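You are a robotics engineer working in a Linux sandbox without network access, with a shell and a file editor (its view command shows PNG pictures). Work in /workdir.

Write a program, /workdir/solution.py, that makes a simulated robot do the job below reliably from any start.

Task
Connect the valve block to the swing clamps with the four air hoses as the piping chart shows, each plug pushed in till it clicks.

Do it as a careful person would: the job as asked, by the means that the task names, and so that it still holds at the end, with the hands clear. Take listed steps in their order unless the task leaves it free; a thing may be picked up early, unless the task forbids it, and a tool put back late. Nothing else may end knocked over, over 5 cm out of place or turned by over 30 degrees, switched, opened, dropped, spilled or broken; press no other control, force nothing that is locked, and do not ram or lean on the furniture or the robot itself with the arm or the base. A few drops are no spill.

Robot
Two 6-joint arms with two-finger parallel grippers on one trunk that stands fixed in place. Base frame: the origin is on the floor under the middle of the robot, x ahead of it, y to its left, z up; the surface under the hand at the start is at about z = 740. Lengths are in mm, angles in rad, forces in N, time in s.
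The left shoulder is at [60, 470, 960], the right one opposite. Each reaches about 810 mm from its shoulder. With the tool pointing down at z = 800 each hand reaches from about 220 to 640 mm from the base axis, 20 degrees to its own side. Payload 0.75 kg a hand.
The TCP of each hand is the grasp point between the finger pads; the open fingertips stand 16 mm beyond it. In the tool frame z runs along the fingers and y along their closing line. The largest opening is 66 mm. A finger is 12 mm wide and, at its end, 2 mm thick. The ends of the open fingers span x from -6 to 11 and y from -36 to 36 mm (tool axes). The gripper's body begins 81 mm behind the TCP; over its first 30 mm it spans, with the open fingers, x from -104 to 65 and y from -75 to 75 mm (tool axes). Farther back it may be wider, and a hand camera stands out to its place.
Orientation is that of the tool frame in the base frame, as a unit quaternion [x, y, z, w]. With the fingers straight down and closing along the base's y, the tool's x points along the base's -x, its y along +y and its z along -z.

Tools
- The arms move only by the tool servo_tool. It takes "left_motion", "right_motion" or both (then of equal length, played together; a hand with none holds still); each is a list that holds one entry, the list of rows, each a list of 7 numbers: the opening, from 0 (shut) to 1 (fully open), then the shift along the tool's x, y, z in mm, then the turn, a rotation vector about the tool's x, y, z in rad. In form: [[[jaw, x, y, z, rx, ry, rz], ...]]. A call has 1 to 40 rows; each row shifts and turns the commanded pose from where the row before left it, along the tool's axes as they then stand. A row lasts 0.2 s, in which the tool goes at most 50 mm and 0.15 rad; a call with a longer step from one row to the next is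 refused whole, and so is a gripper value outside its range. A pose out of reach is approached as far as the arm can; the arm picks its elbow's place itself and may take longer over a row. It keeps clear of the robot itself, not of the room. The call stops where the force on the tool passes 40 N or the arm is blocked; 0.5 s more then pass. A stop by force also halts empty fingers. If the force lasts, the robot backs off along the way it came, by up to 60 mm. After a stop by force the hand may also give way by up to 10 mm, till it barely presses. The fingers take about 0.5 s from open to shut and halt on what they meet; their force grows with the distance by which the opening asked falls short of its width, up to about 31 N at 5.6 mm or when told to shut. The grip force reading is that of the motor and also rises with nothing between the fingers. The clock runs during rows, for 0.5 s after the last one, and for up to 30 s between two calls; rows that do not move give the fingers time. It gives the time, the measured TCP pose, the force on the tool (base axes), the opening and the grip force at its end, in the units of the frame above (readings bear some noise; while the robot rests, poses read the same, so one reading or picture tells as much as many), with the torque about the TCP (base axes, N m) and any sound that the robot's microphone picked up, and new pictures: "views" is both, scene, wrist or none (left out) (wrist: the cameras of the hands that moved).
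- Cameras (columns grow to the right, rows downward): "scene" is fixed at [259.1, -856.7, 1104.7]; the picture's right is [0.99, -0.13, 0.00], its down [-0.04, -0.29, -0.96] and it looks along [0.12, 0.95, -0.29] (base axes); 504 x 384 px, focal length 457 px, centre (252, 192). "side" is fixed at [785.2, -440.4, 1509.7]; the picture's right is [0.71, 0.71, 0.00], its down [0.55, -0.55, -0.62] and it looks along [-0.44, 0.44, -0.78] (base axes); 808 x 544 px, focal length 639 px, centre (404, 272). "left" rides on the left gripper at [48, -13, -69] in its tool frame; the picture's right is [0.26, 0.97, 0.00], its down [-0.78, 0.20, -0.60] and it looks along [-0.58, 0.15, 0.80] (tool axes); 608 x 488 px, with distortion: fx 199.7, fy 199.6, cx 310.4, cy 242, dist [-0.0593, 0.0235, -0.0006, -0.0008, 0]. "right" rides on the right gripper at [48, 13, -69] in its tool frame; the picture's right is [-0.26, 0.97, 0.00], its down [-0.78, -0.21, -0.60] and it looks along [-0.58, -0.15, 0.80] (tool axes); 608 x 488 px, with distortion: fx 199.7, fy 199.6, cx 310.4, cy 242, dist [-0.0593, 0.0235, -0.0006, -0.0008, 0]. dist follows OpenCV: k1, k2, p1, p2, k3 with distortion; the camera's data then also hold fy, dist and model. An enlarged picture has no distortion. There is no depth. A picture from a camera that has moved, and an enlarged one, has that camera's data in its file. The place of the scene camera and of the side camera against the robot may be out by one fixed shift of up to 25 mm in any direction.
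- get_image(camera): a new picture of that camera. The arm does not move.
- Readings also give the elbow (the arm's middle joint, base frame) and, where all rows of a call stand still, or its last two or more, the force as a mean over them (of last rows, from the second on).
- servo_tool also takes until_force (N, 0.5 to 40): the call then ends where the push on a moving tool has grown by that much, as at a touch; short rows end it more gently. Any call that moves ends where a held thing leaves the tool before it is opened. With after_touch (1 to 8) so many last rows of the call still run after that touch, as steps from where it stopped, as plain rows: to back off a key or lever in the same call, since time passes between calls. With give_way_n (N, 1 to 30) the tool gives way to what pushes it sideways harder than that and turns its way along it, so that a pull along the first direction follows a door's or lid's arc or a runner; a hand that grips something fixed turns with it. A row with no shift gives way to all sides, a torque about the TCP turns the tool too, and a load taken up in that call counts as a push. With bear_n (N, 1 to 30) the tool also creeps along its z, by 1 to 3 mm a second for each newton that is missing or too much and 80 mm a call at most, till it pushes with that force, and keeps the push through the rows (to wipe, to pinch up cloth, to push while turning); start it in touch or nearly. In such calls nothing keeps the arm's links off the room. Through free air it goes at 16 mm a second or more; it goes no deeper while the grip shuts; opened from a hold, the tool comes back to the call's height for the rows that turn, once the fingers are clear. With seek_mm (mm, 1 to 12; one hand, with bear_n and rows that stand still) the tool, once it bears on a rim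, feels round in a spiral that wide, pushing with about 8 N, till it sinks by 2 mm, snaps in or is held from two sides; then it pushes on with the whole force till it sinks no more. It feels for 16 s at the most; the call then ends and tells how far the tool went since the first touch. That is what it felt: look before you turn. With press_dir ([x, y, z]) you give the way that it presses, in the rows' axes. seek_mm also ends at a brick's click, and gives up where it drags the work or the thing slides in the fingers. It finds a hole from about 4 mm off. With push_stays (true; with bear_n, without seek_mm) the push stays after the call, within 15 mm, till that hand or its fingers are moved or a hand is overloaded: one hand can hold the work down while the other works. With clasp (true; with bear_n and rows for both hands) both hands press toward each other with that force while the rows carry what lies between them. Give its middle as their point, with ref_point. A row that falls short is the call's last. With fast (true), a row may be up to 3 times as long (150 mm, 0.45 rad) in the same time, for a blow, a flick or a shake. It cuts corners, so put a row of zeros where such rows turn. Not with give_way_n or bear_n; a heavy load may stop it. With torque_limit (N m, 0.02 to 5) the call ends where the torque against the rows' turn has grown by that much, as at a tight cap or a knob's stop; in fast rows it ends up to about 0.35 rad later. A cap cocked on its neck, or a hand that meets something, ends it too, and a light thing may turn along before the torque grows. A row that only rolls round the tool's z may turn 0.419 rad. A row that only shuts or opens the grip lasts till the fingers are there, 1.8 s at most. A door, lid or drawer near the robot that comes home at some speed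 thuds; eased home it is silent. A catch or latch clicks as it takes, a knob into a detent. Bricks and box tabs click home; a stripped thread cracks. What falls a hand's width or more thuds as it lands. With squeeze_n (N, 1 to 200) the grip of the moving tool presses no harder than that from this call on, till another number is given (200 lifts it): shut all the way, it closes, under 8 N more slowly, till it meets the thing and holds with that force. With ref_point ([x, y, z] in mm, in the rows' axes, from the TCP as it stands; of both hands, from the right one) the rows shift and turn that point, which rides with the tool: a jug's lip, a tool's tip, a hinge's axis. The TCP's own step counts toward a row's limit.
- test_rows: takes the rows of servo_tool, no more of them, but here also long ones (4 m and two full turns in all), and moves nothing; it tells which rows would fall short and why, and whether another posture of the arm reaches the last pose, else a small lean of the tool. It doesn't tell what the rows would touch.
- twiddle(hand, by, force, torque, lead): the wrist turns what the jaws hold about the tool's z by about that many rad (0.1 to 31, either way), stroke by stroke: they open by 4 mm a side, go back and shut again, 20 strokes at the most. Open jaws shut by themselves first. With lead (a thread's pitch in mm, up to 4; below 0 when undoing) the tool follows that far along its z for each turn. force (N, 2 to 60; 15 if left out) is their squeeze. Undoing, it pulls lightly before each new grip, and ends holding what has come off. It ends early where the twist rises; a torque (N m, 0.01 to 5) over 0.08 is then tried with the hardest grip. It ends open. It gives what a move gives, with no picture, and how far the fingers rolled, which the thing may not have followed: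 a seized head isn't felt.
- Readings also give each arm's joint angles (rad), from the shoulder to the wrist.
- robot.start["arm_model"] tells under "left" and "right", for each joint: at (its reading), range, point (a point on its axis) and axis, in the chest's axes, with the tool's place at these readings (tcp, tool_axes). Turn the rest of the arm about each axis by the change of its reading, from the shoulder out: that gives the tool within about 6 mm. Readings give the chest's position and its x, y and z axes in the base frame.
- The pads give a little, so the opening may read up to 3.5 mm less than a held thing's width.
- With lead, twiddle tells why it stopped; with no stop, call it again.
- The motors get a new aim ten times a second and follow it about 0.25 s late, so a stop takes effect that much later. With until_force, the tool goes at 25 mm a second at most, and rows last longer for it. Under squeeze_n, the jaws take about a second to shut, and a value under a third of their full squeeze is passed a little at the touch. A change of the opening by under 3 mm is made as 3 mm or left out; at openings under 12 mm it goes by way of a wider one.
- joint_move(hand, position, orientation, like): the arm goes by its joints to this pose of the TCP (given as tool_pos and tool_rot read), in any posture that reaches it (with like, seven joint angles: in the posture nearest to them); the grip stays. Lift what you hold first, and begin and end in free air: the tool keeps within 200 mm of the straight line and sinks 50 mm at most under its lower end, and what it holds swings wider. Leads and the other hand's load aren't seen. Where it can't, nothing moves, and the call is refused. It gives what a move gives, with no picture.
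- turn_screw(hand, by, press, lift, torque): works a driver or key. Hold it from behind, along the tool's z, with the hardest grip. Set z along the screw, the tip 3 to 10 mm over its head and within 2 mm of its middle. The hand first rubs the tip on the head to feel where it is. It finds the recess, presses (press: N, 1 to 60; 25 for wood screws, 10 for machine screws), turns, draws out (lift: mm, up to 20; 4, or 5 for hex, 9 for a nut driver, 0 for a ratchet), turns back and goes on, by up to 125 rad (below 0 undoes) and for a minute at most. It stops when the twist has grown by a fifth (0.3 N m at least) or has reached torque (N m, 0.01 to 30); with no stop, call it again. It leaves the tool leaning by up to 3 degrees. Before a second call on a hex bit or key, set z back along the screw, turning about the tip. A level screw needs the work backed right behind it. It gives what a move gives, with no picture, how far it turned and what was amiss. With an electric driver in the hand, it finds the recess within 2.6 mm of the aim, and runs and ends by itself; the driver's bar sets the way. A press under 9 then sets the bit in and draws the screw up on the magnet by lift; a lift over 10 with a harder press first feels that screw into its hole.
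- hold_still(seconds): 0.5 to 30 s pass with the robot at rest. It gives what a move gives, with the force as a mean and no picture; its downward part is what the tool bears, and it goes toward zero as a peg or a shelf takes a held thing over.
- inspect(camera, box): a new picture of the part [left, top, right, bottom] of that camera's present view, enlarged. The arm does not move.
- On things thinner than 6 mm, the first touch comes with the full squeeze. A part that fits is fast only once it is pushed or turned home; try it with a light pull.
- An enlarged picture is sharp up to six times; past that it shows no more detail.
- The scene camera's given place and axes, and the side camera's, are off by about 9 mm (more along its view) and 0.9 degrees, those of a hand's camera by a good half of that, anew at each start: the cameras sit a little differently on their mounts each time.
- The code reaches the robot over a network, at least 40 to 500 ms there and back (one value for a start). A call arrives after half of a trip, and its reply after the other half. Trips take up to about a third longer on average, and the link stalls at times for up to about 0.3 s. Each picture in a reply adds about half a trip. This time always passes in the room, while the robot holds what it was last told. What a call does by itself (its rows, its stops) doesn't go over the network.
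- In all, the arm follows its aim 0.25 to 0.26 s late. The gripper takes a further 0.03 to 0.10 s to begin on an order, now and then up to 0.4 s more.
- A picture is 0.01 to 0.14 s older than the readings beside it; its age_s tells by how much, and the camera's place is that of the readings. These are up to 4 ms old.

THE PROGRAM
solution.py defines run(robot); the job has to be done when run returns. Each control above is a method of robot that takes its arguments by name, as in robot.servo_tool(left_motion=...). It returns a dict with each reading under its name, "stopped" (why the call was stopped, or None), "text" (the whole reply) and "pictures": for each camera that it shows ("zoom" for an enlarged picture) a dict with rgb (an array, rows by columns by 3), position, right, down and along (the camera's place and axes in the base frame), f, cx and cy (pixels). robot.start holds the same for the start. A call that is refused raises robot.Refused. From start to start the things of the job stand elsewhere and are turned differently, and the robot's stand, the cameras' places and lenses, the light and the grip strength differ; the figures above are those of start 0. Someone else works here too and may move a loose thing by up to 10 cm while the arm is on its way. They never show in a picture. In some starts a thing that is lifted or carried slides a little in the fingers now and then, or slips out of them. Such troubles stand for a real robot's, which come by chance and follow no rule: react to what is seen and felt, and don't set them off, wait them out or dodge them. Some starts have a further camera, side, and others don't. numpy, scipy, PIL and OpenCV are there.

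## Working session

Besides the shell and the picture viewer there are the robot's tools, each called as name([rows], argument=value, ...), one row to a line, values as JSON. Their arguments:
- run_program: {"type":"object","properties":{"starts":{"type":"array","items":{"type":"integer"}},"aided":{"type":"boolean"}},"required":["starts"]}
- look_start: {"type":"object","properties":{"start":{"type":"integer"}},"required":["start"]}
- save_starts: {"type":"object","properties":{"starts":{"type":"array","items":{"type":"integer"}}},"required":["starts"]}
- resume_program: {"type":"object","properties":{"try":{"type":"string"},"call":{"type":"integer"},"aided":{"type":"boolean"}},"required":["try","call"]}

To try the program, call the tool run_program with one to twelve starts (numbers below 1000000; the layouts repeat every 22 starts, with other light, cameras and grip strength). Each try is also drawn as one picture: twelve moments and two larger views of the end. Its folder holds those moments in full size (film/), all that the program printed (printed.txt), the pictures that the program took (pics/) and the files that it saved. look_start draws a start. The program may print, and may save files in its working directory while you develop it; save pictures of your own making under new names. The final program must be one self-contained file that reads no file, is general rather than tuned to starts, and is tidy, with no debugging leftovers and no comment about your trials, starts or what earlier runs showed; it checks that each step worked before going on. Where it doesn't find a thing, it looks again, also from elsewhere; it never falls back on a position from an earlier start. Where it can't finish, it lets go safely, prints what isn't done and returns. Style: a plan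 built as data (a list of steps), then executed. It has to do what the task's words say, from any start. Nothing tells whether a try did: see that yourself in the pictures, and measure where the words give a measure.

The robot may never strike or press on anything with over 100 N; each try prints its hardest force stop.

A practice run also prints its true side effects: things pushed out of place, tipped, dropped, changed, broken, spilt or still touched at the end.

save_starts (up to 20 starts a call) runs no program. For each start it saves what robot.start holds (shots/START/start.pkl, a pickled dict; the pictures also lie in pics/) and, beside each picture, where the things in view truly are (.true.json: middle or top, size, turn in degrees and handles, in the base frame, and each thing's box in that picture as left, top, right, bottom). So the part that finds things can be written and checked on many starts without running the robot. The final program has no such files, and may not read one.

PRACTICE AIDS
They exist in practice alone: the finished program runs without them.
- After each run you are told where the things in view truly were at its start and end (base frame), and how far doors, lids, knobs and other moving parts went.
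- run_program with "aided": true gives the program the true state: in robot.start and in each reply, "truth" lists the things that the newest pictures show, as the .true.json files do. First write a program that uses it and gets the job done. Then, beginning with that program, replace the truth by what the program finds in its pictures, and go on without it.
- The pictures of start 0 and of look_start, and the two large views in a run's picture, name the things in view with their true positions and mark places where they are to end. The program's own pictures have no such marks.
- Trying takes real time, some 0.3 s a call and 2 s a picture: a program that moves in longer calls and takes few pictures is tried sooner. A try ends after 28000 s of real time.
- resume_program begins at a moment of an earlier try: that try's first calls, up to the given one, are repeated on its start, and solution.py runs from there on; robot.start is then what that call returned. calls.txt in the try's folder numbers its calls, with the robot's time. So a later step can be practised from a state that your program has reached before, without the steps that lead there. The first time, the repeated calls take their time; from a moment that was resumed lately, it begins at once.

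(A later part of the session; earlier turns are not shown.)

View /workdir/v/a.png

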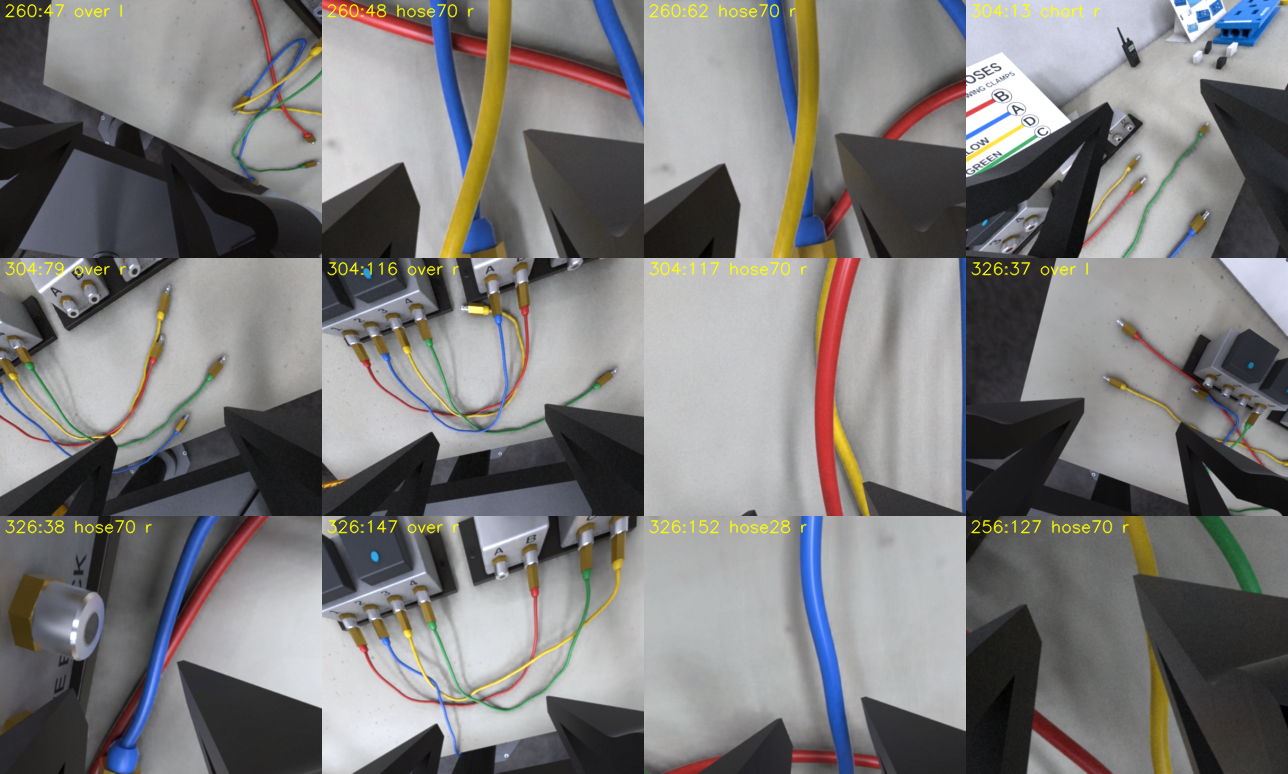

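```bash
cd /workdir; wc -l dev/src/*; cat dev/build.sh; cat dev/src/a_head.py
```

```text
  125 dev/src/a_head.py
  361 dev/src/b_vision.py
  186 dev/src/c_arm.py
  206 dev/src/d_plan.py
  124 dev/src/e_insert.py
  481 dev/src/f_job.py
 1483 total
#!/bin/bash
cd /workdir
join() { for f in dev/src/[a-z]_*.py; do cat $f; echo; echo; done | python3 -c "import sys,re; print(re.sub(r'\n{4,}','\n\n\n',sys.stdin.read()).rstrip())"; }
if [ "$1" = final ]; then join | grep -v '#DBG' > solution.py; else { join; cat dev/shim.py $1; } > solution.py; fi
python3 -m py_compile solution.py && wc -l solution.py
"""Connect a valve block to two swing clamps with four air hoses, as the piping chart shows.

Lengths are in mm and forces in N. A stance is a hand pose as [x, y, z, heading, pitch, roll]:
the point between the fingertips, then three angles in degrees. At heading 0 the camera side of
the hand faces ahead, pitch leans the hand back from the vertical, and roll leans it sideways.
"""
import itertools
from collections import Counter, namedtuple
from functools import partial

import cv2
import numpy as np
from scipy.optimize import least_squares
from scipy.spatial.transform import Rotation

X, Y, Z = np.eye(3)

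# The parts
TABLE = 740.0
PORT_HEIGHT, TABLE_EDGE = 45.0, -255.0  # the table's front edge is given from the ports
PORTS = dict(zip("1234ABCD", (0.0, -40.0, -80.0, -120.0, -232.0, -272.0, -342.0, -382.0)))
VALVE_PORTS, CLAMP_PORTS = "1234", "ABCD"
BORE_RADIUS, FACE_RADIUS, COLLAR_RADIUS, COLLAR_LENGTH = 4.2, 8.5, 9.15, 11.0
COLOURS = ("red", "yellow", "green", "blue")
HEX_RADIUS, HEX_LENGTH, NIPPLE_LENGTH = 8.08, 24.0, 15.0
LYING = TABLE + 7.0
HOSE_SPAN = 400.0  # how far from its port the other end of a hose may be taken
CHART_BAR, CHART_RING = 5.65, 0.44  # length of a coloured bar and radius of a ring, in row spacings
# What stands round the ports, as boxes measured from port 1: plates, bodies, their tops, chart, table
OBSTACLES = np.array([[(10, -432, -60), (150, 50, -33)], [(18, -408, -60), (150, 30, 30)],
                      [(26, -408, -60), (150, 30, 67)], [(95, -560, -60), (400, 180, 230)],
                      [(-900, -900, -200), (900, 900, -56)]])

# The hands
FULL_OPENING = 66.0
FINGERTIP = np.array([2.2, 0.0, 16.0])
JOINT_LOW = np.array([-3.0, -3.0, 0.45, -2.92, 0.2, -2.92])
JOINT_HIGH = np.array([3.0, -0.19, 2.3, 2.92, 2.1, 2.92])
JOINT_STIFFNESS = np.array([70.0, 190.0, 170.0, 80.0, 80.0, 10.0]) * 1000
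JOINT_PLAY = np.array([5.5, 11.5, 6.5, 1.5, 1.5, 2.5]) / 1000
SWING_TORQUE = 8200.0  # N mm; a little more and the robot takes the arm to be blocked
STAND = np.array([176.0, np.inf, 852.0])  # the robot's own stand reaches up to this corner
JOINT_DOUBT = np.radians([1.0, 1.0, 1.0, 2.5, 2.0, 2.5])


class Setback(Exception):
    """An action did not work out; the step it belongs to may be tried again."""


# ---------------------------------------------------------------- geometry

def norm(v):
    return np.linalg.norm(v, axis=-1)


def unit(v):
    return np.asarray(v, float) / norm(v)[..., None]


def ramp(x, zero, one):
    return np.clip((x - zero) / (one - zero), 0, 1)


def lattice(*axes):
    return np.stack(np.meshgrid(*axes, indexing="ij"), -1)


def box_around(centre, half):
    return centre + lattice(*[(-1, 1)] * 3).reshape(-1, 3) * half


def turn(rotvec):
    return Rotation.from_rotvec(rotvec).as_matrix()


def about(axis, angle):
    return turn(np.multiply.outer(angle, axis))


def facing(heading):
    """Level axes whose x points along a heading, in degrees."""
    return about(Z, np.radians(heading))


def rotvec_of(rot):
    return Rotation.from_matrix(rot).as_rotvec()


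def wrapped(degrees):
    return (degrees + 180) % 360 - 180


def crossing(a, b):
    """The angle between two lines with these headings."""
    return wrapped(2 * (a - b)) / 2


def heading_of(direction):
    return np.degrees(np.arctan2(direction[1], direction[0]))


def attitude(stance):
    """The tool's axes in a stance, or in each of several."""
    angles = np.asarray(stance, float)[..., [3, 5, 4]] * [1, 1, -1]
    return Rotation.from_euler("ZXY", angles, degrees=True).as_matrix() * [1, -1, -1]


def stance_of(pos, rot, near_heading):
    heading, roll, pitch = Rotation.from_matrix(rot * [1, -1, -1]).as_euler("ZXY", degrees=True)
    return np.r_[pos, near_heading + wrapped(heading - near_heading), -pitch, roll]


def shifted(stance, shift):
    return stance + np.r_[shift, 0, 0, 0]


def trace(stances, step=40.0, swing=7.0):
    """Closely spaced stances along straight lines through the given ones, the first left out."""
    parts = []
    for a, b in zip(stances, stances[1:]):
        count = int(max(norm(b[:3] - a[:3]) / step, norm(b[3:] - a[3:]) / swing)) + 1
        parts.append(np.linspace(a, b, count + 1)[1:])
    return np.vstack(parts)
```

```bash
cd /workdir; cat dev/src/f_job.py
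```

```text
# ---------------------------------------------------------------- the job

# Stances to look from. Those for the ports are given for the left arm, from the middle of its four ports.
SEARCH_VIEWS = [(330, 180, 890, 10, 45, 0), (340, 0, 900, 0, 45, 0), (400, 150, 950, 10, 50, 0),
                (280, 250, 880, 10, 45, 0)]
PORT_VIEWS = [(-90, 30, 70, 0, 35, 0), (-120, -20, 80, 45, 35, -20), (-130, 70, 80, 30, 25, -20),
              (-200, 80, 170, 10, 55, -10), (-110, 40, 130, 20, 35, 15), (-130, 100, 80, -10, 40, -20)]
TABLE_VIEWS = [(-130, 100, 250, 0, 10, 0), (-90, 180, 185, 10, 20, 0), (-210, 20, 170, 10, 20, 0),
               (-220, 220, 150, 10, 5, 0), (-130, -110, 200, 0, 10, 0), (-200, -170, 150, 20, 30, 0)]
PLUG_VIEWS = [(-110, 30, 110, 0, 30, 0), (-70, 60, 120, 30, 15, 0), (-140, -10, 130, 20, 35, -10)]
CHART_VIEWS = [(-130, 70, 165, 5, 70, 0), (-170, 70, 200, 0, 78, 0), (-110, 0, 220, 10, 75, 0),
               (-180, 150, 150, 0, 70, 0)]
PICK_OPENING, RELEASE_OPENING = 24.0, 26.0
# Openings for fingers that stand too high: they shove a plug's neighbour off, or close in on a hose
NUDGES = {"plug": (PICK_OPENING + 12, PICK_OPENING), "hose": (13.0,)}
SEATED, LATCHED = 1.6, 3.5  # the widest gap between port and plug: right home, and within the latch's play
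ORDER = VALVE_PORTS[::-1] + CLAMP_PORTS
PATIENCE = 12  # a port is given up after so many setbacks


class Job:
    """The actions that the plan's steps name, and what is known so far of each port."""

    def __init__(self, robot):
        self.arms = [Arm(robot, "left"), Arm(robot, "right")]
        self.row, self.colours, self.parked = None, {}, set()
        self.setbacks = Counter()
        self.awkward = set()  # ports whose plug is to be moved by its hose first
        self.cleared = set()  # ports whose plug has been moved out of another's way
        self.started = set()  # ports whose plug is in, but not right home
        self.slack = set()  # ports whose plug has clicked, but was then drawn out by the latch's play
        self.checked = set()  # ports seen to be right since anything was last touched

    # ---- getting about

    def route_to(self, arm, goal):
        """Stances that lead to the goal, straight or by way of a higher place; None if there are none."""
        here = arm.stance
        height = max(here[2], goal[2], 900)
        over = np.r_[(here[:2] + goal[:2]) / 2, height, 70 * arm.sign, 15, 0]
        rest = np.array([340, 250 * arm.sign, 980, 70 * arm.sign, 10, 0])
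        up = shifted(here, (height - here[2]) * Z)
        for route in ([goal], [over, goal], [up, over, goal], [up, rest, goal]):
            clear = self.row is None or self.row.clearance(trace([here, *route])) > 0
            if clear and arm.can_follow(route):
                return route
        return None

    def visit(self, arm, stance):
        """Go to a stance, turned aside as far as the wrist needs. Tells whether that could be done."""
        for aside in (0, 15, 30, 45):
            goal = stance + [0, 0, 0, aside * arm.sign, 0, 0]
            route = arm.joint_room(goal[None]) > 0.03 and self.route_to(arm, goal)
            if route:
                arm.go(*route)
                return True
        return False

    def park(self, arm):
        if arm not in self.parked:
            if not self.visit(arm, np.array([330, 430 * arm.sign, 1000, 60 * arm.sign, 10, 0])):
                raise Setback(f"the {arm.side} arm finds no way back")
            self.parked.add(arm)

    def use(self, arm):
        """Get the other arm out of the way."""
        self.park(self.arms[arm.sign > 0])
        self.parked.discard(arm)

    def tour(self, arm, views, side=None):
        """Take the hand to each of the views in turn, yielding at those that it reaches."""
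        self.use(arm)
        middle = np.zeros(3) if self.row is None else self.row.point((-60 if (side or arm.sign) > 0 else -307) * Y)
        for view in views:
            if self.visit(arm, shifted(np.multiply(view, [1, arm.sign] * 3), middle)):
                yield middle

    def let_go(self, arm):
        """Open the fingers and draw the hand away; a plug that is held free is laid down first."""
        self.parked.discard(arm)
        depth = self.row.offset(arm.pos)[0]
        if arm.jaw == 0 and arm.opening > HOSE_WIDTHS[0] and depth < -42:
            for limit in (-110, -90, -70):
                back = shifted(arm.stance, min(0.0, limit - depth) * X)
                down = np.r_[back[:2], LYING + 2, back[3:]]
                if self.row.strain(arm, [back, down]) < np.inf:
                    arm.move(back, down, step=20, learn=0)
                    break
        if arm.jaw < PICK_OPENING:
            arm.grip(RELEASE_OPENING)
        arm.move(shifted(arm.stance, 20 * Z - 8 * arm.rot[:, 2]), step=10)
        arm.move(shifted(arm.stance, max(0.0, TABLE + 125 - arm.pos[2]) * Z - 30 * X))

    def recover(self):
        """Free the hands after a setback."""
        for arm in self.arms:
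            if arm not in self.parked and self.row is not None:
                self.let_go(arm)

    # ---- looking round

    def see_ports(self, arm, low, high, step):
        """A picture of the area between two corners, and the ports in it by name."""
        view = arm.look(lattice(*zip(low, high), [TABLE + PORT_HEIGHT]))
        return view, name_bores(find_bores(view, low, high, TABLE + PORT_HEIGHT, step))

    def measure_cameras(self):
        """Find how each hand's camera sits on its mount."""
        for arm in self.arms:
            self.parked.discard(arm)
            arm.go(np.array([350, 300 * arm.sign, 1000, 80 * arm.sign, 5, 0]))
        for arm in self.arms:
            views = [(340, y, 950, 10, 25, 0) for y in (260, 180, 100, 330)]
            if not any(arm.calibrate_camera() > 0.7 for _ in self.tour(arm, views)):
                raise Setback(f"the {arm.side} camera does not make out its fingers")

    def find_ports(self):
        """Find the row of ports, and from several views of it the errors of both arms' joints."""
        self.row = None
        for arm, view in itertools.product(self.arms[::-1], SEARCH_VIEWS):
            for _ in self.tour(arm, [view]):
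                named = self.see_ports(arm, arm.pos[:2] + [40, -240], arm.pos[:2] + [290, 240], 1.0)[1]
                if named:
                    self.row = PortRow(np.mean([bore - PORTS[name] * Y for name, bore in named.items()], 0))
            if self.row:
                break
        else:
            raise Setback("the ports are not in sight")
        sightings = []
        for arm in self.arms[::-1]:
            for middle in self.tour(arm, PORT_VIEWS):
                tag('ports') #DBG
                view, named = self.see_ports(arm, middle[:2] - [50, 130], middle[:2] + [50, 130], 0.5)
                note(arm.side, 'ports', ''.join(named), arm.stance) #DBG
                if named:
                    sightings.append((arm, arm.reading, list(named), unit(list(named.values()) - view.pos) @ arm.rot))
            if sum(sighting[0] is arm for sighting in sightings) < 2:
                raise Setback(f"the {arm.side} camera sees too little of the ports")
        self.row = adjust(self.arms, sightings, self.row.origin)
        note('row', self.row.origin, self.row.heading, [np.degrees(a.zero_error) for a in self.arms]) #DBG

    def study_chart(self):
        """Read from the chart which colour of hose belongs in each port."""
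        for arm in self.arms[::-1]:
            for _ in self.tour(arm, CHART_VIEWS):
                tag('chart') #DBG
                view = arm.look(self.row.point(lattice([200], [-520, 140], [0, 260])))
                rows = read_chart(view, self.row.origin[0] + 70)
                note('chart', rows) #DBG
                if rows:
                    self.colours = {port: colour for valve, colour, clamp in rows for port in (valve, clamp)}
                    return
        raise Setback("the chart can't be read")

    def see_table(self, arm, middle, half):
        """A picture of the table round a point, and the same laid out flat."""
        view = arm.look(box_around(middle, [*half, 0]))
        for name in self.row.plugged:
            view.hide(box_around(self.row.port(name, 14), [22, 11, 11]))
        return view, TopView(view, middle, half)

    def anchor(self, port):
        """The port that the other end of this port's hose is in already, if any."""
        return next((name for name in self.row.plugged if self.colours[name] == self.colours[port]), None)

    def survey(self, ports):
        """Look for the loose plugs that belong in these ports. Gives them, and the pictures taken."""
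        side, plugs, tops = side_of(ports[0]), {}, []
        for arm in self.arms[::side]:
            if arm.jaw < FULL_OPENING:
                arm.grip(FULL_OPENING)
            for _ in self.tour(arm, TABLE_VIEWS):
                tag('over') #DBG
                tops.append(self.see_table(arm, np.array([self.row.origin[0] - 110, arm.pos[1], LYING]), (190, 230))[1])
                for plug, port in itertools.product(tops[-1].plugs(), ports):
                    far_end = not self.anchor(port) and side * (self.row.offset(plug.pos)[1] + 200) < 0
                    plug = plug._replace(score=plug.score * (0.3 if far_end else 1))
                    if plug.colour == self.colours[port] and plug.score > (plugs[port].score if port in plugs else 0.2):
                        plugs[port] = plug
                note('over', [(k, p.pos[:2], round(p.heading), round(p.score, 2)) for k, p in plugs.items()]) #DBG
                if all(port in plugs and plugs[port].score > 0.6 for port in ports):
                    return plugs, tops
            if any(plug.score > 0.6 for plug in plugs.values()):
                break
        return plugs, tops

    # ---- handling plugs and hoses

    def begin(self, transfers):
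        """Take an arm to the start of the first of these transfers that it can do; None if there is none."""
        for transfer in transfers[:12]:
            arm = transfer.arm
            self.use(arm)
            way = self.route_to(arm, holding(transfer.hold.pos, transfer.grasp, HOVERS[0]))
            if way and arm.can_follow([*way, holding(transfer.hold.pos, transfer.grasp), *transfer.route]):
                note({1: 'press', 4: 'stage'}.get(len(transfer.route), 'transfer'), arm.side, '%.1f' % transfer.cost, transfer.grasp, transfer.hold, transfer.route[-1]) #DBG
                if arm.jaw != PICK_OPENING:
                    arm.grip(PICK_OPENING)
                arm.go(*way)
                self.checked.clear()
                return transfer
        return None

    def close_on(self, arm, pos, grasp, widths, what):
        """Lower the fingers to the table round a plug or hose, and shut them on it."""
        goal = holding(pos, grasp)

        def sink(depth, force):
            arm.move(shifted(goal, max(0.0, arm.pos[2] - goal[2] - depth) * Z), step=4, force=-force * Z, learn=0)

        arm.move(holding(pos, grasp, 4), step=4, learn=0)
        sink(6, 3)
        note('down', arm.stance - goal); tag('down'); arm.look(box_around(pos, 25)) #DBG
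        if arm.pos[2] - goal[2] > (2.5 + 0.2 * abs(grasp.roll) if what == "plug" else 5):
            for opening in NUDGES[what]:
                arm.grip(opening)
            sink(6, 4)
            note('spread', arm.stance - goal) #DBG
        if arm.pos[2] - goal[2] > 3:
            sink(0, 1)
        arm.grip(0.0)
        note('width', arm.opening, arm.stance - goal) #DBG
        if not widths[0] < arm.opening < widths[1]:
            arm.grip(PICK_OPENING)
            raise Setback(f"the fingers did not close on the {what} alone")

    def pick_plug(self, arm, plug, grasp, tops):
        """Home in on a plug and take it."""
        aside = max((top.leeway(plug, PICK_OPENING) for top in tops), key=abs) * facing(plug.heading)[:, 1]
        if aside.any(): note('aside', aside) #DBG
        for above in HOVERS:
            arm.go(holding(plug.pos + aside, grasp, above), step=max(above / 2, 8))
            tag('pick%d' % above) #DBG
            view, top = self.see_table(arm, plug.pos, [30 + above / 4] * 2)
            near = [other for other in top.plugs(1) if other.colour == plug.colour
                    and norm(other.pos - plug.pos) < 10 + above / 4 and abs(wrapped(other.heading - plug.heading)) < 25]
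            plug = near[0] if near and above == HOVERS[0] else plug
            axes = facing(plug.heading)
            fit = fit_outline(view, plug_outline, plug.pos + axes[:, 0] * HEX_LENGTH / 2, axes,
                              [4, 4, 5, 0.15, 0.1, 0.15], [16, 12, 8, 6, 4, 3, 3])
            note('pick', above, plug.pos, round(plug.heading), 'near', [round(p.score, 2) for p in near], 'fit', fit.pos - fit.rot[:, 0] * 12, round(heading_of(fit.rot[:, 0])), 'share %.2f' % fit.share, 'err', arm.stance - holding(plug.pos, grasp, above)); drawn(view, plug_outline, fit) #DBG
            if fit.share > (0.3 if near or above < HOVERS[0] else 0.5):
                plug = plug._replace(pos=fit.pos - fit.rot[:, 0] * HEX_LENGTH / 2, heading=heading_of(fit.rot[:, 0]))
            elif not near:
                raise Setback(f"the {plug.colour} plug is no longer where it was")
            grasp = grasp._replace(heading=grasp.heading + crossing(plug.heading, grasp.heading))
        self.close_on(arm, plug.pos + aside, grasp, PLUG_WIDTHS, "plug")

    def pick_hose(self, arm, hold, grasp):
        """Home in on a hose and take it."""
        for above in HOVERS[:2]:
            arm.go(holding(hold.pos, grasp, above), step=above / 2)
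            tag('hose%d' % above) #DBG
            near = [other for other in self.see_table(arm, hold.pos, (35, 35))[1].hose(hold.colour)
                    if abs(crossing(other.heading, grasp.heading)) < 55 and norm(other.pos - hold.pos) < 18]
            note('hose', above, hold.pos, [(h.pos[:2], round(h.score, 2)) for h in near]) #DBG
            if not near:
                raise Setback(f"the {hold.colour} hose is no longer where it was")
            hold = max(near, key=lambda other: other.score - norm(other.pos - hold.pos) / 40)
        self.close_on(arm, hold.pos, grasp, HOSE_WIDTHS, "hose")

    def plan_drags(self, port, plug, tops):
        """The ways to move a plug. If it is out of sight, the last that is seen of its hose stands for it."""
        side, anchor = side_of(port), self.anchor(port)
        holds = [hold._replace(pos=hold.pos - 4 * Z) for top in tops for hold in top.hose(self.colours[port])
                 if self.row.from_edge(hold) > 0 and not (anchor and norm(hold.pos - self.row.port(anchor)) < 150)]
        if not (plug or holds):
            return []
        end = plug or max(holds, key=lambda hold: side * hold.pos[1])._replace(heading=90.0 * side)
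        holds = sorted((hold for hold in holds if norm(hold.pos - end.pos) > 26),
                       key=lambda hold: norm(hold.pos - end.pos))
        holds = [plug] * bool(plug and port not in self.awkward) + holds[:12] + holds[12:42:3]
        note('holds', [(h.pos[:2], round(h.score, 2)) for h in holds]) #DBG

        def tugs(hold, point):
            leash = HOSE_SPAN - 1.3 * norm(hold.pos - plug.pos) if plug else 0.0
            return anchor and norm(point - self.row.port(anchor)) > max(leash, norm(hold.pos - self.row.port(anchor)))

        return self.row.drags(self.arms, holds, end, self.row.places(self.arms, end, port, tops[0]), tugs)

    def drag_out(self, port, plug, tops):
        """Bring a plug that is out of reach, or out of sight, to a better place."""
        transfer = self.begin(self.plan_drags(port, plug, tops))
        self.awkward.discard(port)
        if not transfer:
            raise Setback(f"the {self.colours[port]} hose can't be reached")
        arm = transfer.arm
        if transfer.hold is plug:
            self.pick_plug(arm, plug, transfer.grasp, tops)
        else:
            self.pick_hose(arm, transfer.hold, transfer.grasp)
        height = max(0.0, arm.pos[2] - holding(transfer.hold.pos, transfer.grasp)[2])
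        arm.go(*shifted(np.array(transfer.route), height * Z), step=15)
        tag('dragged'); arm.look(box_around(arm.pos, 80)); note('dragged', arm.opening) #DBG
        arm.grip(PICK_OPENING)
        self.let_go(arm)

    def secure(self, ports):
        """Bring plugs in from the table's edge, before the hoses that are moved push them over it."""
        plugs, tops = self.survey(ports)
        for port, plug in plugs.items():
            if plug.score > 0.6 and self.row.from_edge(plug) < 40:
                note('===== secure', port) #DBG
                self.drag_out(port, plug, tops)

    def connect(self, port, plug, tops, limit):
        """Take a plug to its port at a cost under the limit, or else to a better place. Tells whether it is in now."""
        direct = plug and port not in self.awkward and self.row.transfers(self.arms, plug, port)
        transfer = direct and self.begin([option for option in direct if option.cost < limit])
        if not transfer:
            self.drag_out(port, plug, tops)
            return False
        arm = transfer.arm
        try:
            self.pick_plug(arm, plug, transfer.grasp, tops)
            arm.go(*self.row.lifted(arm.stance), step=15)
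        except Setback:
            if self.setbacks[port] % 2:
                self.awkward.add(port)
            raise
        arm.go(*transfer.route[3:-1], step=30)
        insertion = Insertion(arm, self.row, port, transfer.route[-1])
        insertion.enter()
        self.started.add(port)
        if insertion.push_by_hexagon():
            self.note_done(port)
            note('DONE', port) #DBG
        self.let_go(arm)
        return True

    def press_home(self, port):
        """Finish a plug that sits in its port but isn't right home."""
        note('===== started', port) #DBG
        transfer = self.begin(self.row.pressings(self.arms, port)[self.setbacks[port] % 3:])
        if not transfer:
            raise Setback(f"port {port} can't be reached")
        insertion = Insertion(transfer.arm, self.row, port, transfer.route[-1], BOOT)
        if insertion.get_behind() and insertion.push([10, 18], [] if port in self.slack else [22, 25]):
            self.note_done(port)
            note('DONE', port) #DBG
        self.let_go(transfer.arm)
        if port in self.started:
            self.check([port])
        if port not in self.row.plugged:
            raise Setback(f"the plug is not home in port {port}")

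    def note_done(self, port):
        self.started.discard(port)
        self.row.plugged.add(port)

    def choose(self, waiting, plugs, tops):
        """The port to connect next. A plug that its hose would cover is dragged out of the way first."""
        clear = {port: plug for port, plug in plugs.items() if plug.score > 0.45}
        port = min(waiting, key=lambda name: (self.row.hindrance(name, clear) if name in clear else 2)
                   + 0.1 * waiting.index(name))
        for name, plug in clear.items():
            if name != port and name not in self.cleared and self.row.cover(port, plug.pos) > 0.6:
                note('===== clear', name, 'for', port) #DBG
                self.cleared.add(name)
                self.drag_out(name, plug, tops)
                return None
        return port

    def bring(self, port, plug, tops):
        """Get a plug into its port, by way of better places on the table if need be."""
        note('=====', port, self.colours[port]) #DBG
        for limit in (9, 11, 14):
            if self.connect(port, plug, tops, limit + 4 * self.setbacks[port]):
                return
            plugs, tops = self.survey([port])
            plug = plugs.get(port)
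        raise Setback(f"the {self.colours[port]} plug stays out of reach")

    def connect_one(self, ports):
        """Connect the one of these ports that it is best to do next; one that keeps failing waits for the others."""
        rounds = {port: self.setbacks[port] // 3 for port in ORDER
                  if port in ports and port not in self.row.plugged and self.setbacks[port] < PATIENCE}
        waiting = [port for port in rounds if rounds[port] == min(rounds.values())]
        port = next((port for port in waiting if port in self.started), None)
        try:
            while waiting and not port:
                plugs, tops = self.survey(waiting)
                port = self.choose(waiting, plugs, tops)
                if port:
                    self.bring(port, plugs.get(port), tops)
            if port in self.started:
                self.press_home(port)
        except Setback:
            self.setbacks[port] += 1
            raise

    def is_home(self, port, gaps):
        """Whether these sightings of the gap before a port show its plug to be home."""
        return bool(gaps) and np.median(gaps) <= (LATCHED if port in self.slack else SEATED)

    def see_gaps(self, ports):
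        """For each of these ports on one side, sightings of how far the right plug stands out; inf if it is empty."""
        side, gaps = side_of(ports[0]), {port: [] for port in ports}
        for arm in self.arms[::side]:
            if arm.jaw < FULL_OPENING:
                arm.grip(FULL_OPENING)
            for middle in self.tour(arm, PLUG_VIEWS, side):
                tag('plugged') #DBG
                view = arm.look(box_around(middle - 20 * X, [45, 100, 0]))
                plugs = TopView(view, middle - 20 * X, (45, 100)).plugs(1)
                for port in ports:
                    seat = self.row.port(port, HEX_LENGTH / 2 + 2)
                    plug = next((plug for plug in plugs if plug.colour == self.colours[port]
                                 and norm(plug.pos - seat) < 12 and abs(plug.heading) < 25), None)
                    if plug:
                        shoulder = find_plug(view, plug.pos + HEX_LENGTH / 2 * X, self.row.axes).pos
                        gaps[port].append(bare_nipple(view, shoulder))
                    elif find_port(view, self.row.port(port), self.row.axes):
                        gaps[port].append(np.inf)
                note('plugged', gaps) #DBG
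                if all(self.is_home(port, gaps[port]) for port in ports):
                    return gaps
            if all(gaps.values()):
                break
        return gaps

    def check(self, ports):
        """See that each port holds the plug that the chart names, right home. One that doesn't is done again."""
        if self.checked.issuperset(ports):
            return
        for port, gaps in self.see_gaps(ports).items():
            if self.is_home(port, gaps):
                self.note_done(port)
                self.checked.add(port)
            elif gaps:
                note('SETBACK check a b', port) #DBG
                gap = np.median(gaps)
                (self.slack.add if gap <= LATCHED and port in self.row.plugged else self.slack.discard)(port)
                (self.started.add if gap < np.inf else self.started.discard)(port)
                self.row.plugged.discard(port)

    def stand_clear(self):
        for arm in self.arms:
            self.park(arm)


Step = namedtuple("Step", "aim action vital", defaults=[False])
TRIES = 3


def carry_out(step, job):
    """Try a step until it works, letting go after each setback. Tells whether it worked."""
    for _ in range(TRIES):
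        try:
            step.action()
            return True
        except (Setback, ValueError, cv2.error) as setback:
            print(f"{step.aim}: {setback}")
            note('SETBACK', step.aim, setback) #DBG
            job.recover()
    return False


def run(robot):
    """Build the plan, carry it out, and say what is left undone."""
    job = Job(robot)
    valve, clamp = (partial(job.connect_one, ports) for ports in (VALVE_PORTS, CLAMP_PORTS))
    check_valve = Step("check the valve block", partial(job.check, VALVE_PORTS))
    check_clamps = Step("check the clamps", partial(job.check, CLAMP_PORTS))
    mend_valve = [Step("make good a valve port", valve)] * 2
    mend_clamps = [Step("make good a clamp port", clamp)] * 2
    plan = [Step("measure the cameras", job.measure_cameras, vital=True),
            Step("find the ports", job.find_ports, vital=True),
            Step("read the chart", job.study_chart, vital=True),
            Step("secure the hoses' far ends", partial(job.secure, CLAMP_PORTS)),
            *[Step("connect a valve port", valve)] * len(VALVE_PORTS),
            check_valve, *mend_valve,
            *[Step("connect a clamp port", clamp)] * len(CLAMP_PORTS),
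            check_clamps, check_valve,
            *[*mend_valve, *mend_clamps, check_clamps, check_valve] * 3]
    for step in plan:
        if not carry_out(step, job) and step.vital:
            break
    carry_out(Step("stand clear", job.stand_clear), job)
    missing = [port for port in PORTS if job.row is None or port not in job.row.plugged]
    print("Not connected: port " + ", ".join(missing) if missing else "All four hoses are connected.")
```

```bash
cd /workdir; cat dev/src/d_plan.py; cat dev/shim.py; cat dev/t27.py dev/t30.py; cat dev/seg.sh
```

```text
# ---------------------------------------------------------------- where the hands can go

# The hand's hull from the fingertip point: sections through the fingers, then its body, camera and wrist
HAND_POINTS = np.vstack([lattice(*spans).reshape(-1, 3) for spans in (
    *[(*np.outer([5 + 0.28 * min(h, 62), 13 + 0.39 * min(h, 62)], [-1, 0, 1]), [-h])
      for h in (0, 10, 20, 30, 40, 50, 62, 80)],
    ((-24, 23), (-77, -40, 40, 77), (-97, -151)), ((25, 50, 75), (-36, 0, 36), (-78, -120)),
    ((-106, -60), (-27, 27), (-124, -147, -170)), ((-45, 45), (-45, 45), (-240,)))])
HOLD = np.array([-3.0, 0.0, -4.5])  # the fingertip point, from the middle of a held plug's hexagon
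HOVERS, STAND_OFFS = (70.0, 28.0, 10.0), (45.0, 22.0, 8.0)
HALF_IN = 9.5  # how deep a nipple goes before the latch resists
BOOT = 15.0  # how far behind the usual hold the fingers close on the hose's boot
# The way that a hose tends to take from its port, with y toward the middle of the row
HOSE_CURVE = np.array([(-20, 0), (-45, 0), (-70, 0), (-100, 10), (-130, 40), (-150, 85), (-155, 140)])

Grasp = namedtuple("Grasp", "heading pitch roll")
Transfer = namedtuple("Transfer", "cost arm hold grasp route")


def holding(pos, grasp, above=0.0):
    """The stance that holds the plug or hose at this point, or hovers above it."""
    axes = facing(grasp.heading) @ about(X, np.radians(grasp.roll))
    return np.r_[pos + axes @ (HOLD + above * Z), grasp]


def side_of(port):
    """1 for the valve block's ports on the left, -1 for the clamps' on the right."""
    return 1 if port in VALVE_PORTS else -1


def cheapest(options):
    """Of tuples that begin with a cost, the possible ones in order."""
    return sorted((option for option in options if option[0] < np.inf), key=lambda option: option[0])


class PortRow:
    """The row of ports and what stands round it."""

    def __init__(self, origin, yaw=0.0):
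        self.origin, self.heading, self.axes = origin, np.degrees(yaw), about(Z, yaw)
        self.plugged = set()

    def point(self, offset):
        return self.origin + np.asarray(offset, float) @ self.axes.T

    def offset(self, points):
        return (points - self.origin) @ self.axes

    def from_edge(self, find):
        """How far from the table's front edge something lies."""
        return self.offset(find.pos)[0] - TABLE_EDGE

    def port(self, name, gap=0.0):
        return self.point([-gap, PORTS[name], 0])

    def clearance(self, path):
        """The least room between the hand and the fixed things along a path."""
        points = path[:, None, :3] + np.einsum("nij,kj->nki", attitude(path), HAND_POINTS)
        sleeves = [[(-40 * (name in self.plugged), y - 9, -9), (22, y + 9, 9)] for name, y in PORTS.items()]
        low, high = np.moveaxis(np.vstack([OBSTACLES, sleeves])[:, :, None, None], 1, 0)
        offsets = self.offset(points)
        return min(np.maximum(low - offsets, offsets - high).max(-1).min(), (points - STAND).max(-1).min())

    def cover(self, port, pos):
        """How likely a hose in this port is to lie over a point."""
        curve = HOSE_CURVE * [1, -side_of(port)] + [0, PORTS[port]]
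        return ramp(norm(curve - self.offset(pos)[:2]).min(), 55, 28)

    def hoses_between(self, a, b):
        """How many of the hoses that hang from the ports the straight way between two points runs into."""
        path = self.offset(np.linspace(a, b, 20))
        across = path[path[:, 0] > -120, 1]
        return sum(across.min(initial=np.inf) < PORTS[name] < across.max(initial=-np.inf) for name in self.plugged)

    def strain(self, arm, stances):
        """A cost for how near a path comes to the joints' limits and to things; inf if it can't be done."""
        path = np.vstack([stances[0], trace(stances, 25.0)])
        room = arm.joint_room(path)
        clearance = self.clearance(path) if room > 0 else -np.inf
        return np.inf if clearance <= -1 else 8 * ramp(room, 0.25, 0) ** 2 + 10 * ramp(clearance, 7, -1) ** 2

    def lifted(self, stance):
        """How a hand takes a plug off the table: a little up, out from under the ports, and then higher."""
        depth = self.offset(stance[:3])[0]
        return [shifted(stance, self.axes @ [min(0.0, limit - depth), 0, rise])
                for limit, rise in ((np.inf, 12), (-60, 25), (-100, 75))]

    def grasps(self, arm, find, pitch, rolls=(0, 10, -10, 20, -20)):
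        """The ways in which an arm can take something off the table at this pitch, the best first."""
        options = []
        for roll in rolls:
            grasp = Grasp(wrapped(find.heading - 130 * arm.sign) + 130 * arm.sign, pitch, roll)
            stance = holding(find.pos, grasp)
            cost = self.strain(arm, [holding(find.pos, grasp, HOVERS[0]), stance, *self.lifted(stance)])
            options.append((cost + 1.5 * (roll / 10) ** 2, grasp))
        return cheapest(options)

    def approaches(self, arm, port, pitch):
        """The ways in which an arm can push a plug into a port at this pitch, the best first."""
        options, lever = [], abs(self.port(port)[1] - arm.shoulder[1])
        for roll in range(-40, 41, 10):
            before, home = (holding(self.port(port, gap + HEX_LENGTH / 2), Grasp(self.heading, pitch, roll))
                            for gap in (STAND_OFFS[0] + NIPPLE_LENGTH, -2))
            past_wrist_stop = arm.sign * arm.readings_for(home[None])[0, 5] < 0
            if not past_wrist_stop:
                cost = self.strain(arm, [before, home]) + (roll / 25) ** 2 + 4 * ramp(lever, 420, 620)
                options.append((cost, [shifted(before, 30 * Z - 20 * X), before, home]))
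        return cheapest(options)

    def transfers(self, arms, plug, port):
        """The ways in which one arm can take a plug from the table to a port, the best first."""
        options = []
        for arm, pitch in itertools.product(arms, (20, 25, 30, 35, 40)):
            for (pick_cost, grasp), (push_cost, approach) in itertools.product(
                    self.grasps(arm, plug, pitch)[:2], self.approaches(arm, port, pitch)[:2]):
                route = [*self.lifted(holding(plug.pos, grasp)), *approach]
                cost = pick_cost + push_cost + ((pitch - 31) / 7) ** 2 + self.strain(arm, route[2:4]) / 4
                if abs(grasp.heading - self.heading) < 200:
                    options.append(Transfer(cost, arm, plug, grasp, route))
        return cheapest(options)

    def places(self, arms, plug, port, top):
        """Better places for a plug to lie, as (cost, shift, turn)."""
        pushes = [(arm, options[0][0]) for arm in arms if (options := self.approaches(arm, port, 30))]
        ideal = self.point([-130, 100 if port in VALVE_PORTS else -440, 0])
        options = []
        for x, y in itertools.product((-190, -150, -110, -70), self.offset(plug.pos)[1] + np.arange(-160, 161, 40)):
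            shift = (self.point([x, y, 0]) - plug.pos) * [1, 1, 0]
            if norm(shift) < 35 or not -580 < y < 200:
                continue
            backward = max(0.0, -shift @ facing(plug.heading)[:, 0])
            effort = (norm(shift) / 70 + backward / 50 + 25 * top.clutter(plug.pos + shift)
                      + 6 * max(self.cover(name, plug.pos + shift) for name in PORTS if name != port)
                      + 8 * self.hoses_between(plug.pos, plug.pos + shift))
            for swing in (0, -35, 35, -70, 70):
                moved = plug._replace(pos=plug.pos + 0.85 * shift, heading=plug.heading + 0.75 * swing)
                costs = [push + cost for arm, push in pushes for cost, grasp in self.grasps(arm, moved, 30, [0])
                         if abs(grasp.heading - self.heading) < 200]
                onward = min([*costs, 20 + norm(moved.pos - ideal) / 15])
                options.append((onward + effort + (swing / 50) ** 2, shift, swing))
        return cheapest(options)

    def takings(self, arm, holds, plug):
        """The best ways for an arm to take hold of a plug or its hose, as (cost, hold, grasp)."""
        options = []
        for hold, flip, pitch in itertools.product(holds, (0, 180), (0, 20, 40)):
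            for slant in (0,) if hold is plug else (0, -35, 35):
                turned = hold._replace(heading=hold.heading + flip + slant)
                effort = norm(hold.pos - plug.pos) / 12 + 8 * (1 - hold.score) + abs(pitch - 15) / 20 + abs(slant) / 15
                options += [(cost + effort, hold, grasp)
                            for cost, grasp in self.grasps(arm, turned, pitch, (0, 14, -14))]
        return cheapest(options)[:8]

    def drags(self, arms, holds, plug, places, tugs):
        """The ways in which one arm can bring a plug to one of the places, held itself or by its hose.

        tugs(hold, point) tells whether taking a hold to that point would pull on the hose's other end.
        """
        options = []
        for arm in arms:
            for cost, hold, grasp in self.takings(arm, holds, plug):
                for place_cost, shift, swing in places:
                    end = holding(plug.pos + shift + facing(swing) @ (hold.pos - plug.pos),
                                  grasp._replace(heading=grasp.heading + swing), 3)
                    route = [*self.lifted(holding(hold.pos, grasp))[:2], shifted(end, 20 * Z), end]
                    strain = np.inf if tugs(hold, end[:3]) else self.strain(arm, [*route, shifted(end, 60 * Z)])
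                    if strain < np.inf:
                        options.append(Transfer(cost + place_cost + strain / 2, arm, hold, grasp, route))
                        break
        return cheapest(options)

    def pressings(self, arms, port):
        """The ways in which an arm can get behind a plug that sits in a port, the best first."""
        boot = Find(self.port(port, NIPPLE_LENGTH - HALF_IN + HEX_LENGTH / 2 + BOOT), self.heading, None, 1.0)
        return cheapest(Transfer(cost, arm, boot, Grasp(*approach[-1][3:]), approach[-1:])
                        for arm, pitch in itertools.product(arms, (30, 25))
                        for cost, approach in self.approaches(arm, port, pitch)[:2])

    def hindrance(self, port, plugs):
        """How much speaks against doing this port next: its hose would cover loose plugs that are still to come.

        It speaks for it if its own plug lies close under the ports or near the table's edge.
        """
        covered = sum(self.cover(port, plug.pos) for name, plug in plugs.items() if name != port)
        own = plugs[port]
        return covered - 0.3 * ramp(self.offset(own.pos)[0], -70, -10) - 0.7 * ramp(self.from_edge(own), 55, 30)


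def adjust(arms, sightings, origin):
    """Find the joints' zero errors and the port row that best explain where the bores were seen."""
    def misses(state):
        errors, axis = dict(zip(arms, state[:12].reshape(2, 6))), about(Z, state[15]) @ Y
        parts = [state[:12] / np.tile(JOINT_DOUBT, 2), [state[14] - TABLE - PORT_HEIGHT, state[15] / 0.005]]
        for arm, reading, names, rays in sightings:
            pos, rot = arm.pose(reading + errors[arm])
            ports = state[12:15] + np.outer([PORTS[name] for name in names], axis)
            parts += [np.cross((ports - pos) @ rot - arm.mount[0], rays).ravel() / 0.7,
                      (pos - arm.pose(reading)[0]) / 12]
        return np.concatenate(parts)

    state = least_squares(misses, np.r_[np.zeros(12), origin, 0], loss="soft_l1",
                          x_scale=[0.01] * 12 + [1, 1, 1, 0.01]).x
    for arm, error in zip(arms, state[:12].reshape(2, 6)):
        arm.zero_error = error
        arm.locate()
    return PortRow(state[12:15], state[15])


# ======== development shim
import pickle, time, traceback
np.set_printoptions(precision=1, suppress=True, linewidth=220, legacy='1.25')
REPLIES=open('replies.txt','w'); LOG=[]; TAG=['']; DBG=open('dbg.txt','w'); CLOCK=[0,0]
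def tag(t): TAG[0]=t
def note(*a): snapshot(); print('[%d c%d p%d]'%(CLOCK[0],CLOCK[1],len(LOG)-1),*a,file=DBG,flush=True)
def drawn(view,outline,fit):
    e=outline((view.pos-fit.pos)@fit.rot); LOG[view.n].setdefault('marks',[]).append(view.project(e[:,:3]@fit.rot.T+fit.pos))
_look=Arm.look
def _look2(self,points):
    v=_look(self,points)
    pic=dict(self.robot.last['pictures']['zoom']); pic['rgb']=cv2.imencode('.jpg',pic['rgb'],[1,97,cv2.IMWRITE_JPEG_SAMPLING_FACTOR,cv2.IMWRITE_JPEG_SAMPLING_FACTOR_444])[1]
    v.n=len(LOG)
    LOG.append(dict(tag=TAG[0],side=self.side,pic=pic,pos=v.pos,rot=v.rot,white=self.white,reading=self.reading,zero=self.zero_error.copy(),mount=self.mount,opening=self.opening,hand=(self.pos,self.rot),call=CLOCK[1]))
    return v
Arm.look=_look2
class Spy:
    def __init__(s,r): s.r=r; s.start=r.start; s.Refused=r.Refused
    def __getattr__(s,n):
        def f(**k):
            s.last=d=getattr(s.r,n)(**k); CLOCK[0]=d.get('t',CLOCK[0]) or CLOCK[0]; CLOCK[1]+=1
            print('c%d'%CLOCK[1],n,d.get('text','').replace('\n',' | '),file=REPLIES,flush=True)
            if d.get('stopped') or d.get('heard'): note('   !!',d.get('stopped'),d.get('heard'))
            if n=='test_rows' and 'every row is in reach' not in d: note('   test:',d['text'][:230].replace('\n',' '))
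            return d
        return f
JOB=[]; STATES={}; RESUME=None
import copy
def snapshot():
    if JOB:
        j=JOB[0]
        STATES[CLOCK[1]]=copy.deepcopy(dict(arms=[{k:v for k,v in vars(a).items() if k not in('robot','lens')} for a in j.arms],row=j.row and vars(j.row),parked=[a in j.parked for a in j.arms],
            rest={k:v for k,v in vars(j).items() if k not in("arms","row","parked") and not callable(v)}))
_init=Job.__init__
def _init2(self,robot):
    JOB.append(self)
    if not RESUME: return _init(self,robot)
    st=pickle.load(open('/workdir/runs/%s/states.pkl'%RESUME[0],'rb')); robot.start=st['start']; _init(self,robot); s=st[RESUME[1]]; CLOCK[1]=RESUME[1]
    for a,d in zip(self.arms,s['arms']): vars(a).update(d)
    self.row=PortRow(np.zeros(3)); vars(self.row).update(s['row']); self.parked={a for a,p in zip(self.arms,s['parked']) if p}; vars(self).update(s['rest'])
    self.measure_cameras=self.find_ports=self.study_chart=lambda:None
Job.__init__=_init2
EXPERIMENT=None; T0=time.time()
_run=run
def run(robot):
    spy=Spy(robot)
    try: EXPERIMENT(Job(spy)) if EXPERIMENT else _run(spy)
    except Exception: note(traceback.format_exc()); raise
    finally:
        note('cpu',time.process_time(),'wall',time.time()-T0)
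        pickle.dump(LOG,open('log.pkl','wb')); STATES['start']=dict(spy.start); pickle.dump(STATES,open('states.pkl','wb'))
exec(open('/workdir/dev/lib.py').read())
class Fake:
    class Refused(Exception): pass
    def __init__(s,start): s.start=start
    def test_rows(s,**k): return {"every row is in reach":1}
def restore(run,call=None):
    st=pickle.load(open('/workdir/runs/%s/states.pkl'%run,'rb')); job=Job(Fake(st['start']))
    s=st[call or max(k for k in st if k!='start')]
    for a,d in zip(job.arms,s['arms']): vars(a).update(d)
    job.row=PortRow(np.zeros(3)); vars(job.row).update(s['row']); job.parked={a for a,p in zip(job.arms,s['parked']) if p}; vars(job).update(s['rest'])
    return job
if __name__=='__main__' and len(sys.argv)>1:
  for run in sorted(sum([glob.glob('/workdir/runs/%s*'%a) for a in sys.argv[1:]],[])):
    run=run.split('/')[-1]; job=restore(run); out=[]
    for port in PORTS:
        job.row.plugged=set(PORTS)-{port}
        ps=job.row.pressings(job.arms,port); ok=[]
        for t in ps:
            arm=t.arm; way=job.route_to(arm,holding(t.hold.pos,t.grasp,HOVERS[0]))
            ok.append(bool(way and arm.can_follow([*way,holding(t.hold.pos,t.grasp),*t.route])))
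        out.append('%s:%d/%d(%.0f)'%(port,sum(ok),len(ps),ps[0].cost if ps else -1))
    print(run,job.row.origin.round(),' '.join(out))
import sys; sys.argv=sys.argv[:1]
exec(open('/workdir/dev/t27.py').read())
def covered(self):
    def rate(body, boot):
        return (body[:, :1] - body[:, 2:3]) * boot[:, 1:5]
    parts = [lattice([-10, -6, -2, 2, 6, 10], [-5.5, -2, 2, 5.5]), lattice([-14.5, -17, -19.5], [-2.5, 0, 2.5])]
    seeds = cv2.blur(self.masks[..., 0] - self.masks[..., 2], (11, 11)) > 0.3
    return self.scan(seeds, parts, rate, np.arange(0, 360, 8), 0.15, 15)
def top_of(job,e):
    v=view(e)
    for name in job.row.plugged: v.hide(box_around(job.row.port(name, 14), [22, 11, 11]))
    return TopView(v,np.array([job.row.origin[0]-110,e['hand'][0][1],LYING]),(190,230))
if __name__=='__main__':
  run='058_start238'; L=load(run); st=pickle.load(open('/workdir/runs/%s/states.pkl'%run,'rb')); keys=sorted(k for k in st if k!='start')
  ims=[];labs=[]
  for i in [38,51,62,63,64,65,66,67,116,117,118,119,120,121,132,133,134,135,136,137]:
    e=L[i]; job=restore(run,max(k for k in keys if k<=e['call'])); t=top_of(job,e)
    f=lambda fs:[(tuple(p.pos[:2].round().astype(int).tolist()),int(p.heading),round(float(p.score),2)) for p in fs if p.colour=='blue']
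    print(i,e['side'],'plugs',f(t.plugs()),'covered',f(covered(t)),'holds',len(t.hose('blue')))
    if i in (51,62,63,66,116,118,119,121,134,135,136,137):
        im=np.clip(sample(view(e).image,view(e).project(t.points))[::-1,::-1,::-1]*170,0,255).astype(np.uint8)
        ims.append(np.ascontiguousarray(im)); labs.append(str(i))
  mont(ims,4,'/workdir/v/a.png',(322,266),labs)
#!/bin/bash
awk -v a=$2 -v b=$3 '{split($2,c,"c"); n=c[2]+0; if (n>=a && n<=b) print}' /workdir/runs/$1/dbg.txt | sed 's/np\.[a-z0-9]*//g; s/  */ /g' | cut -c1-${4:-200}
```

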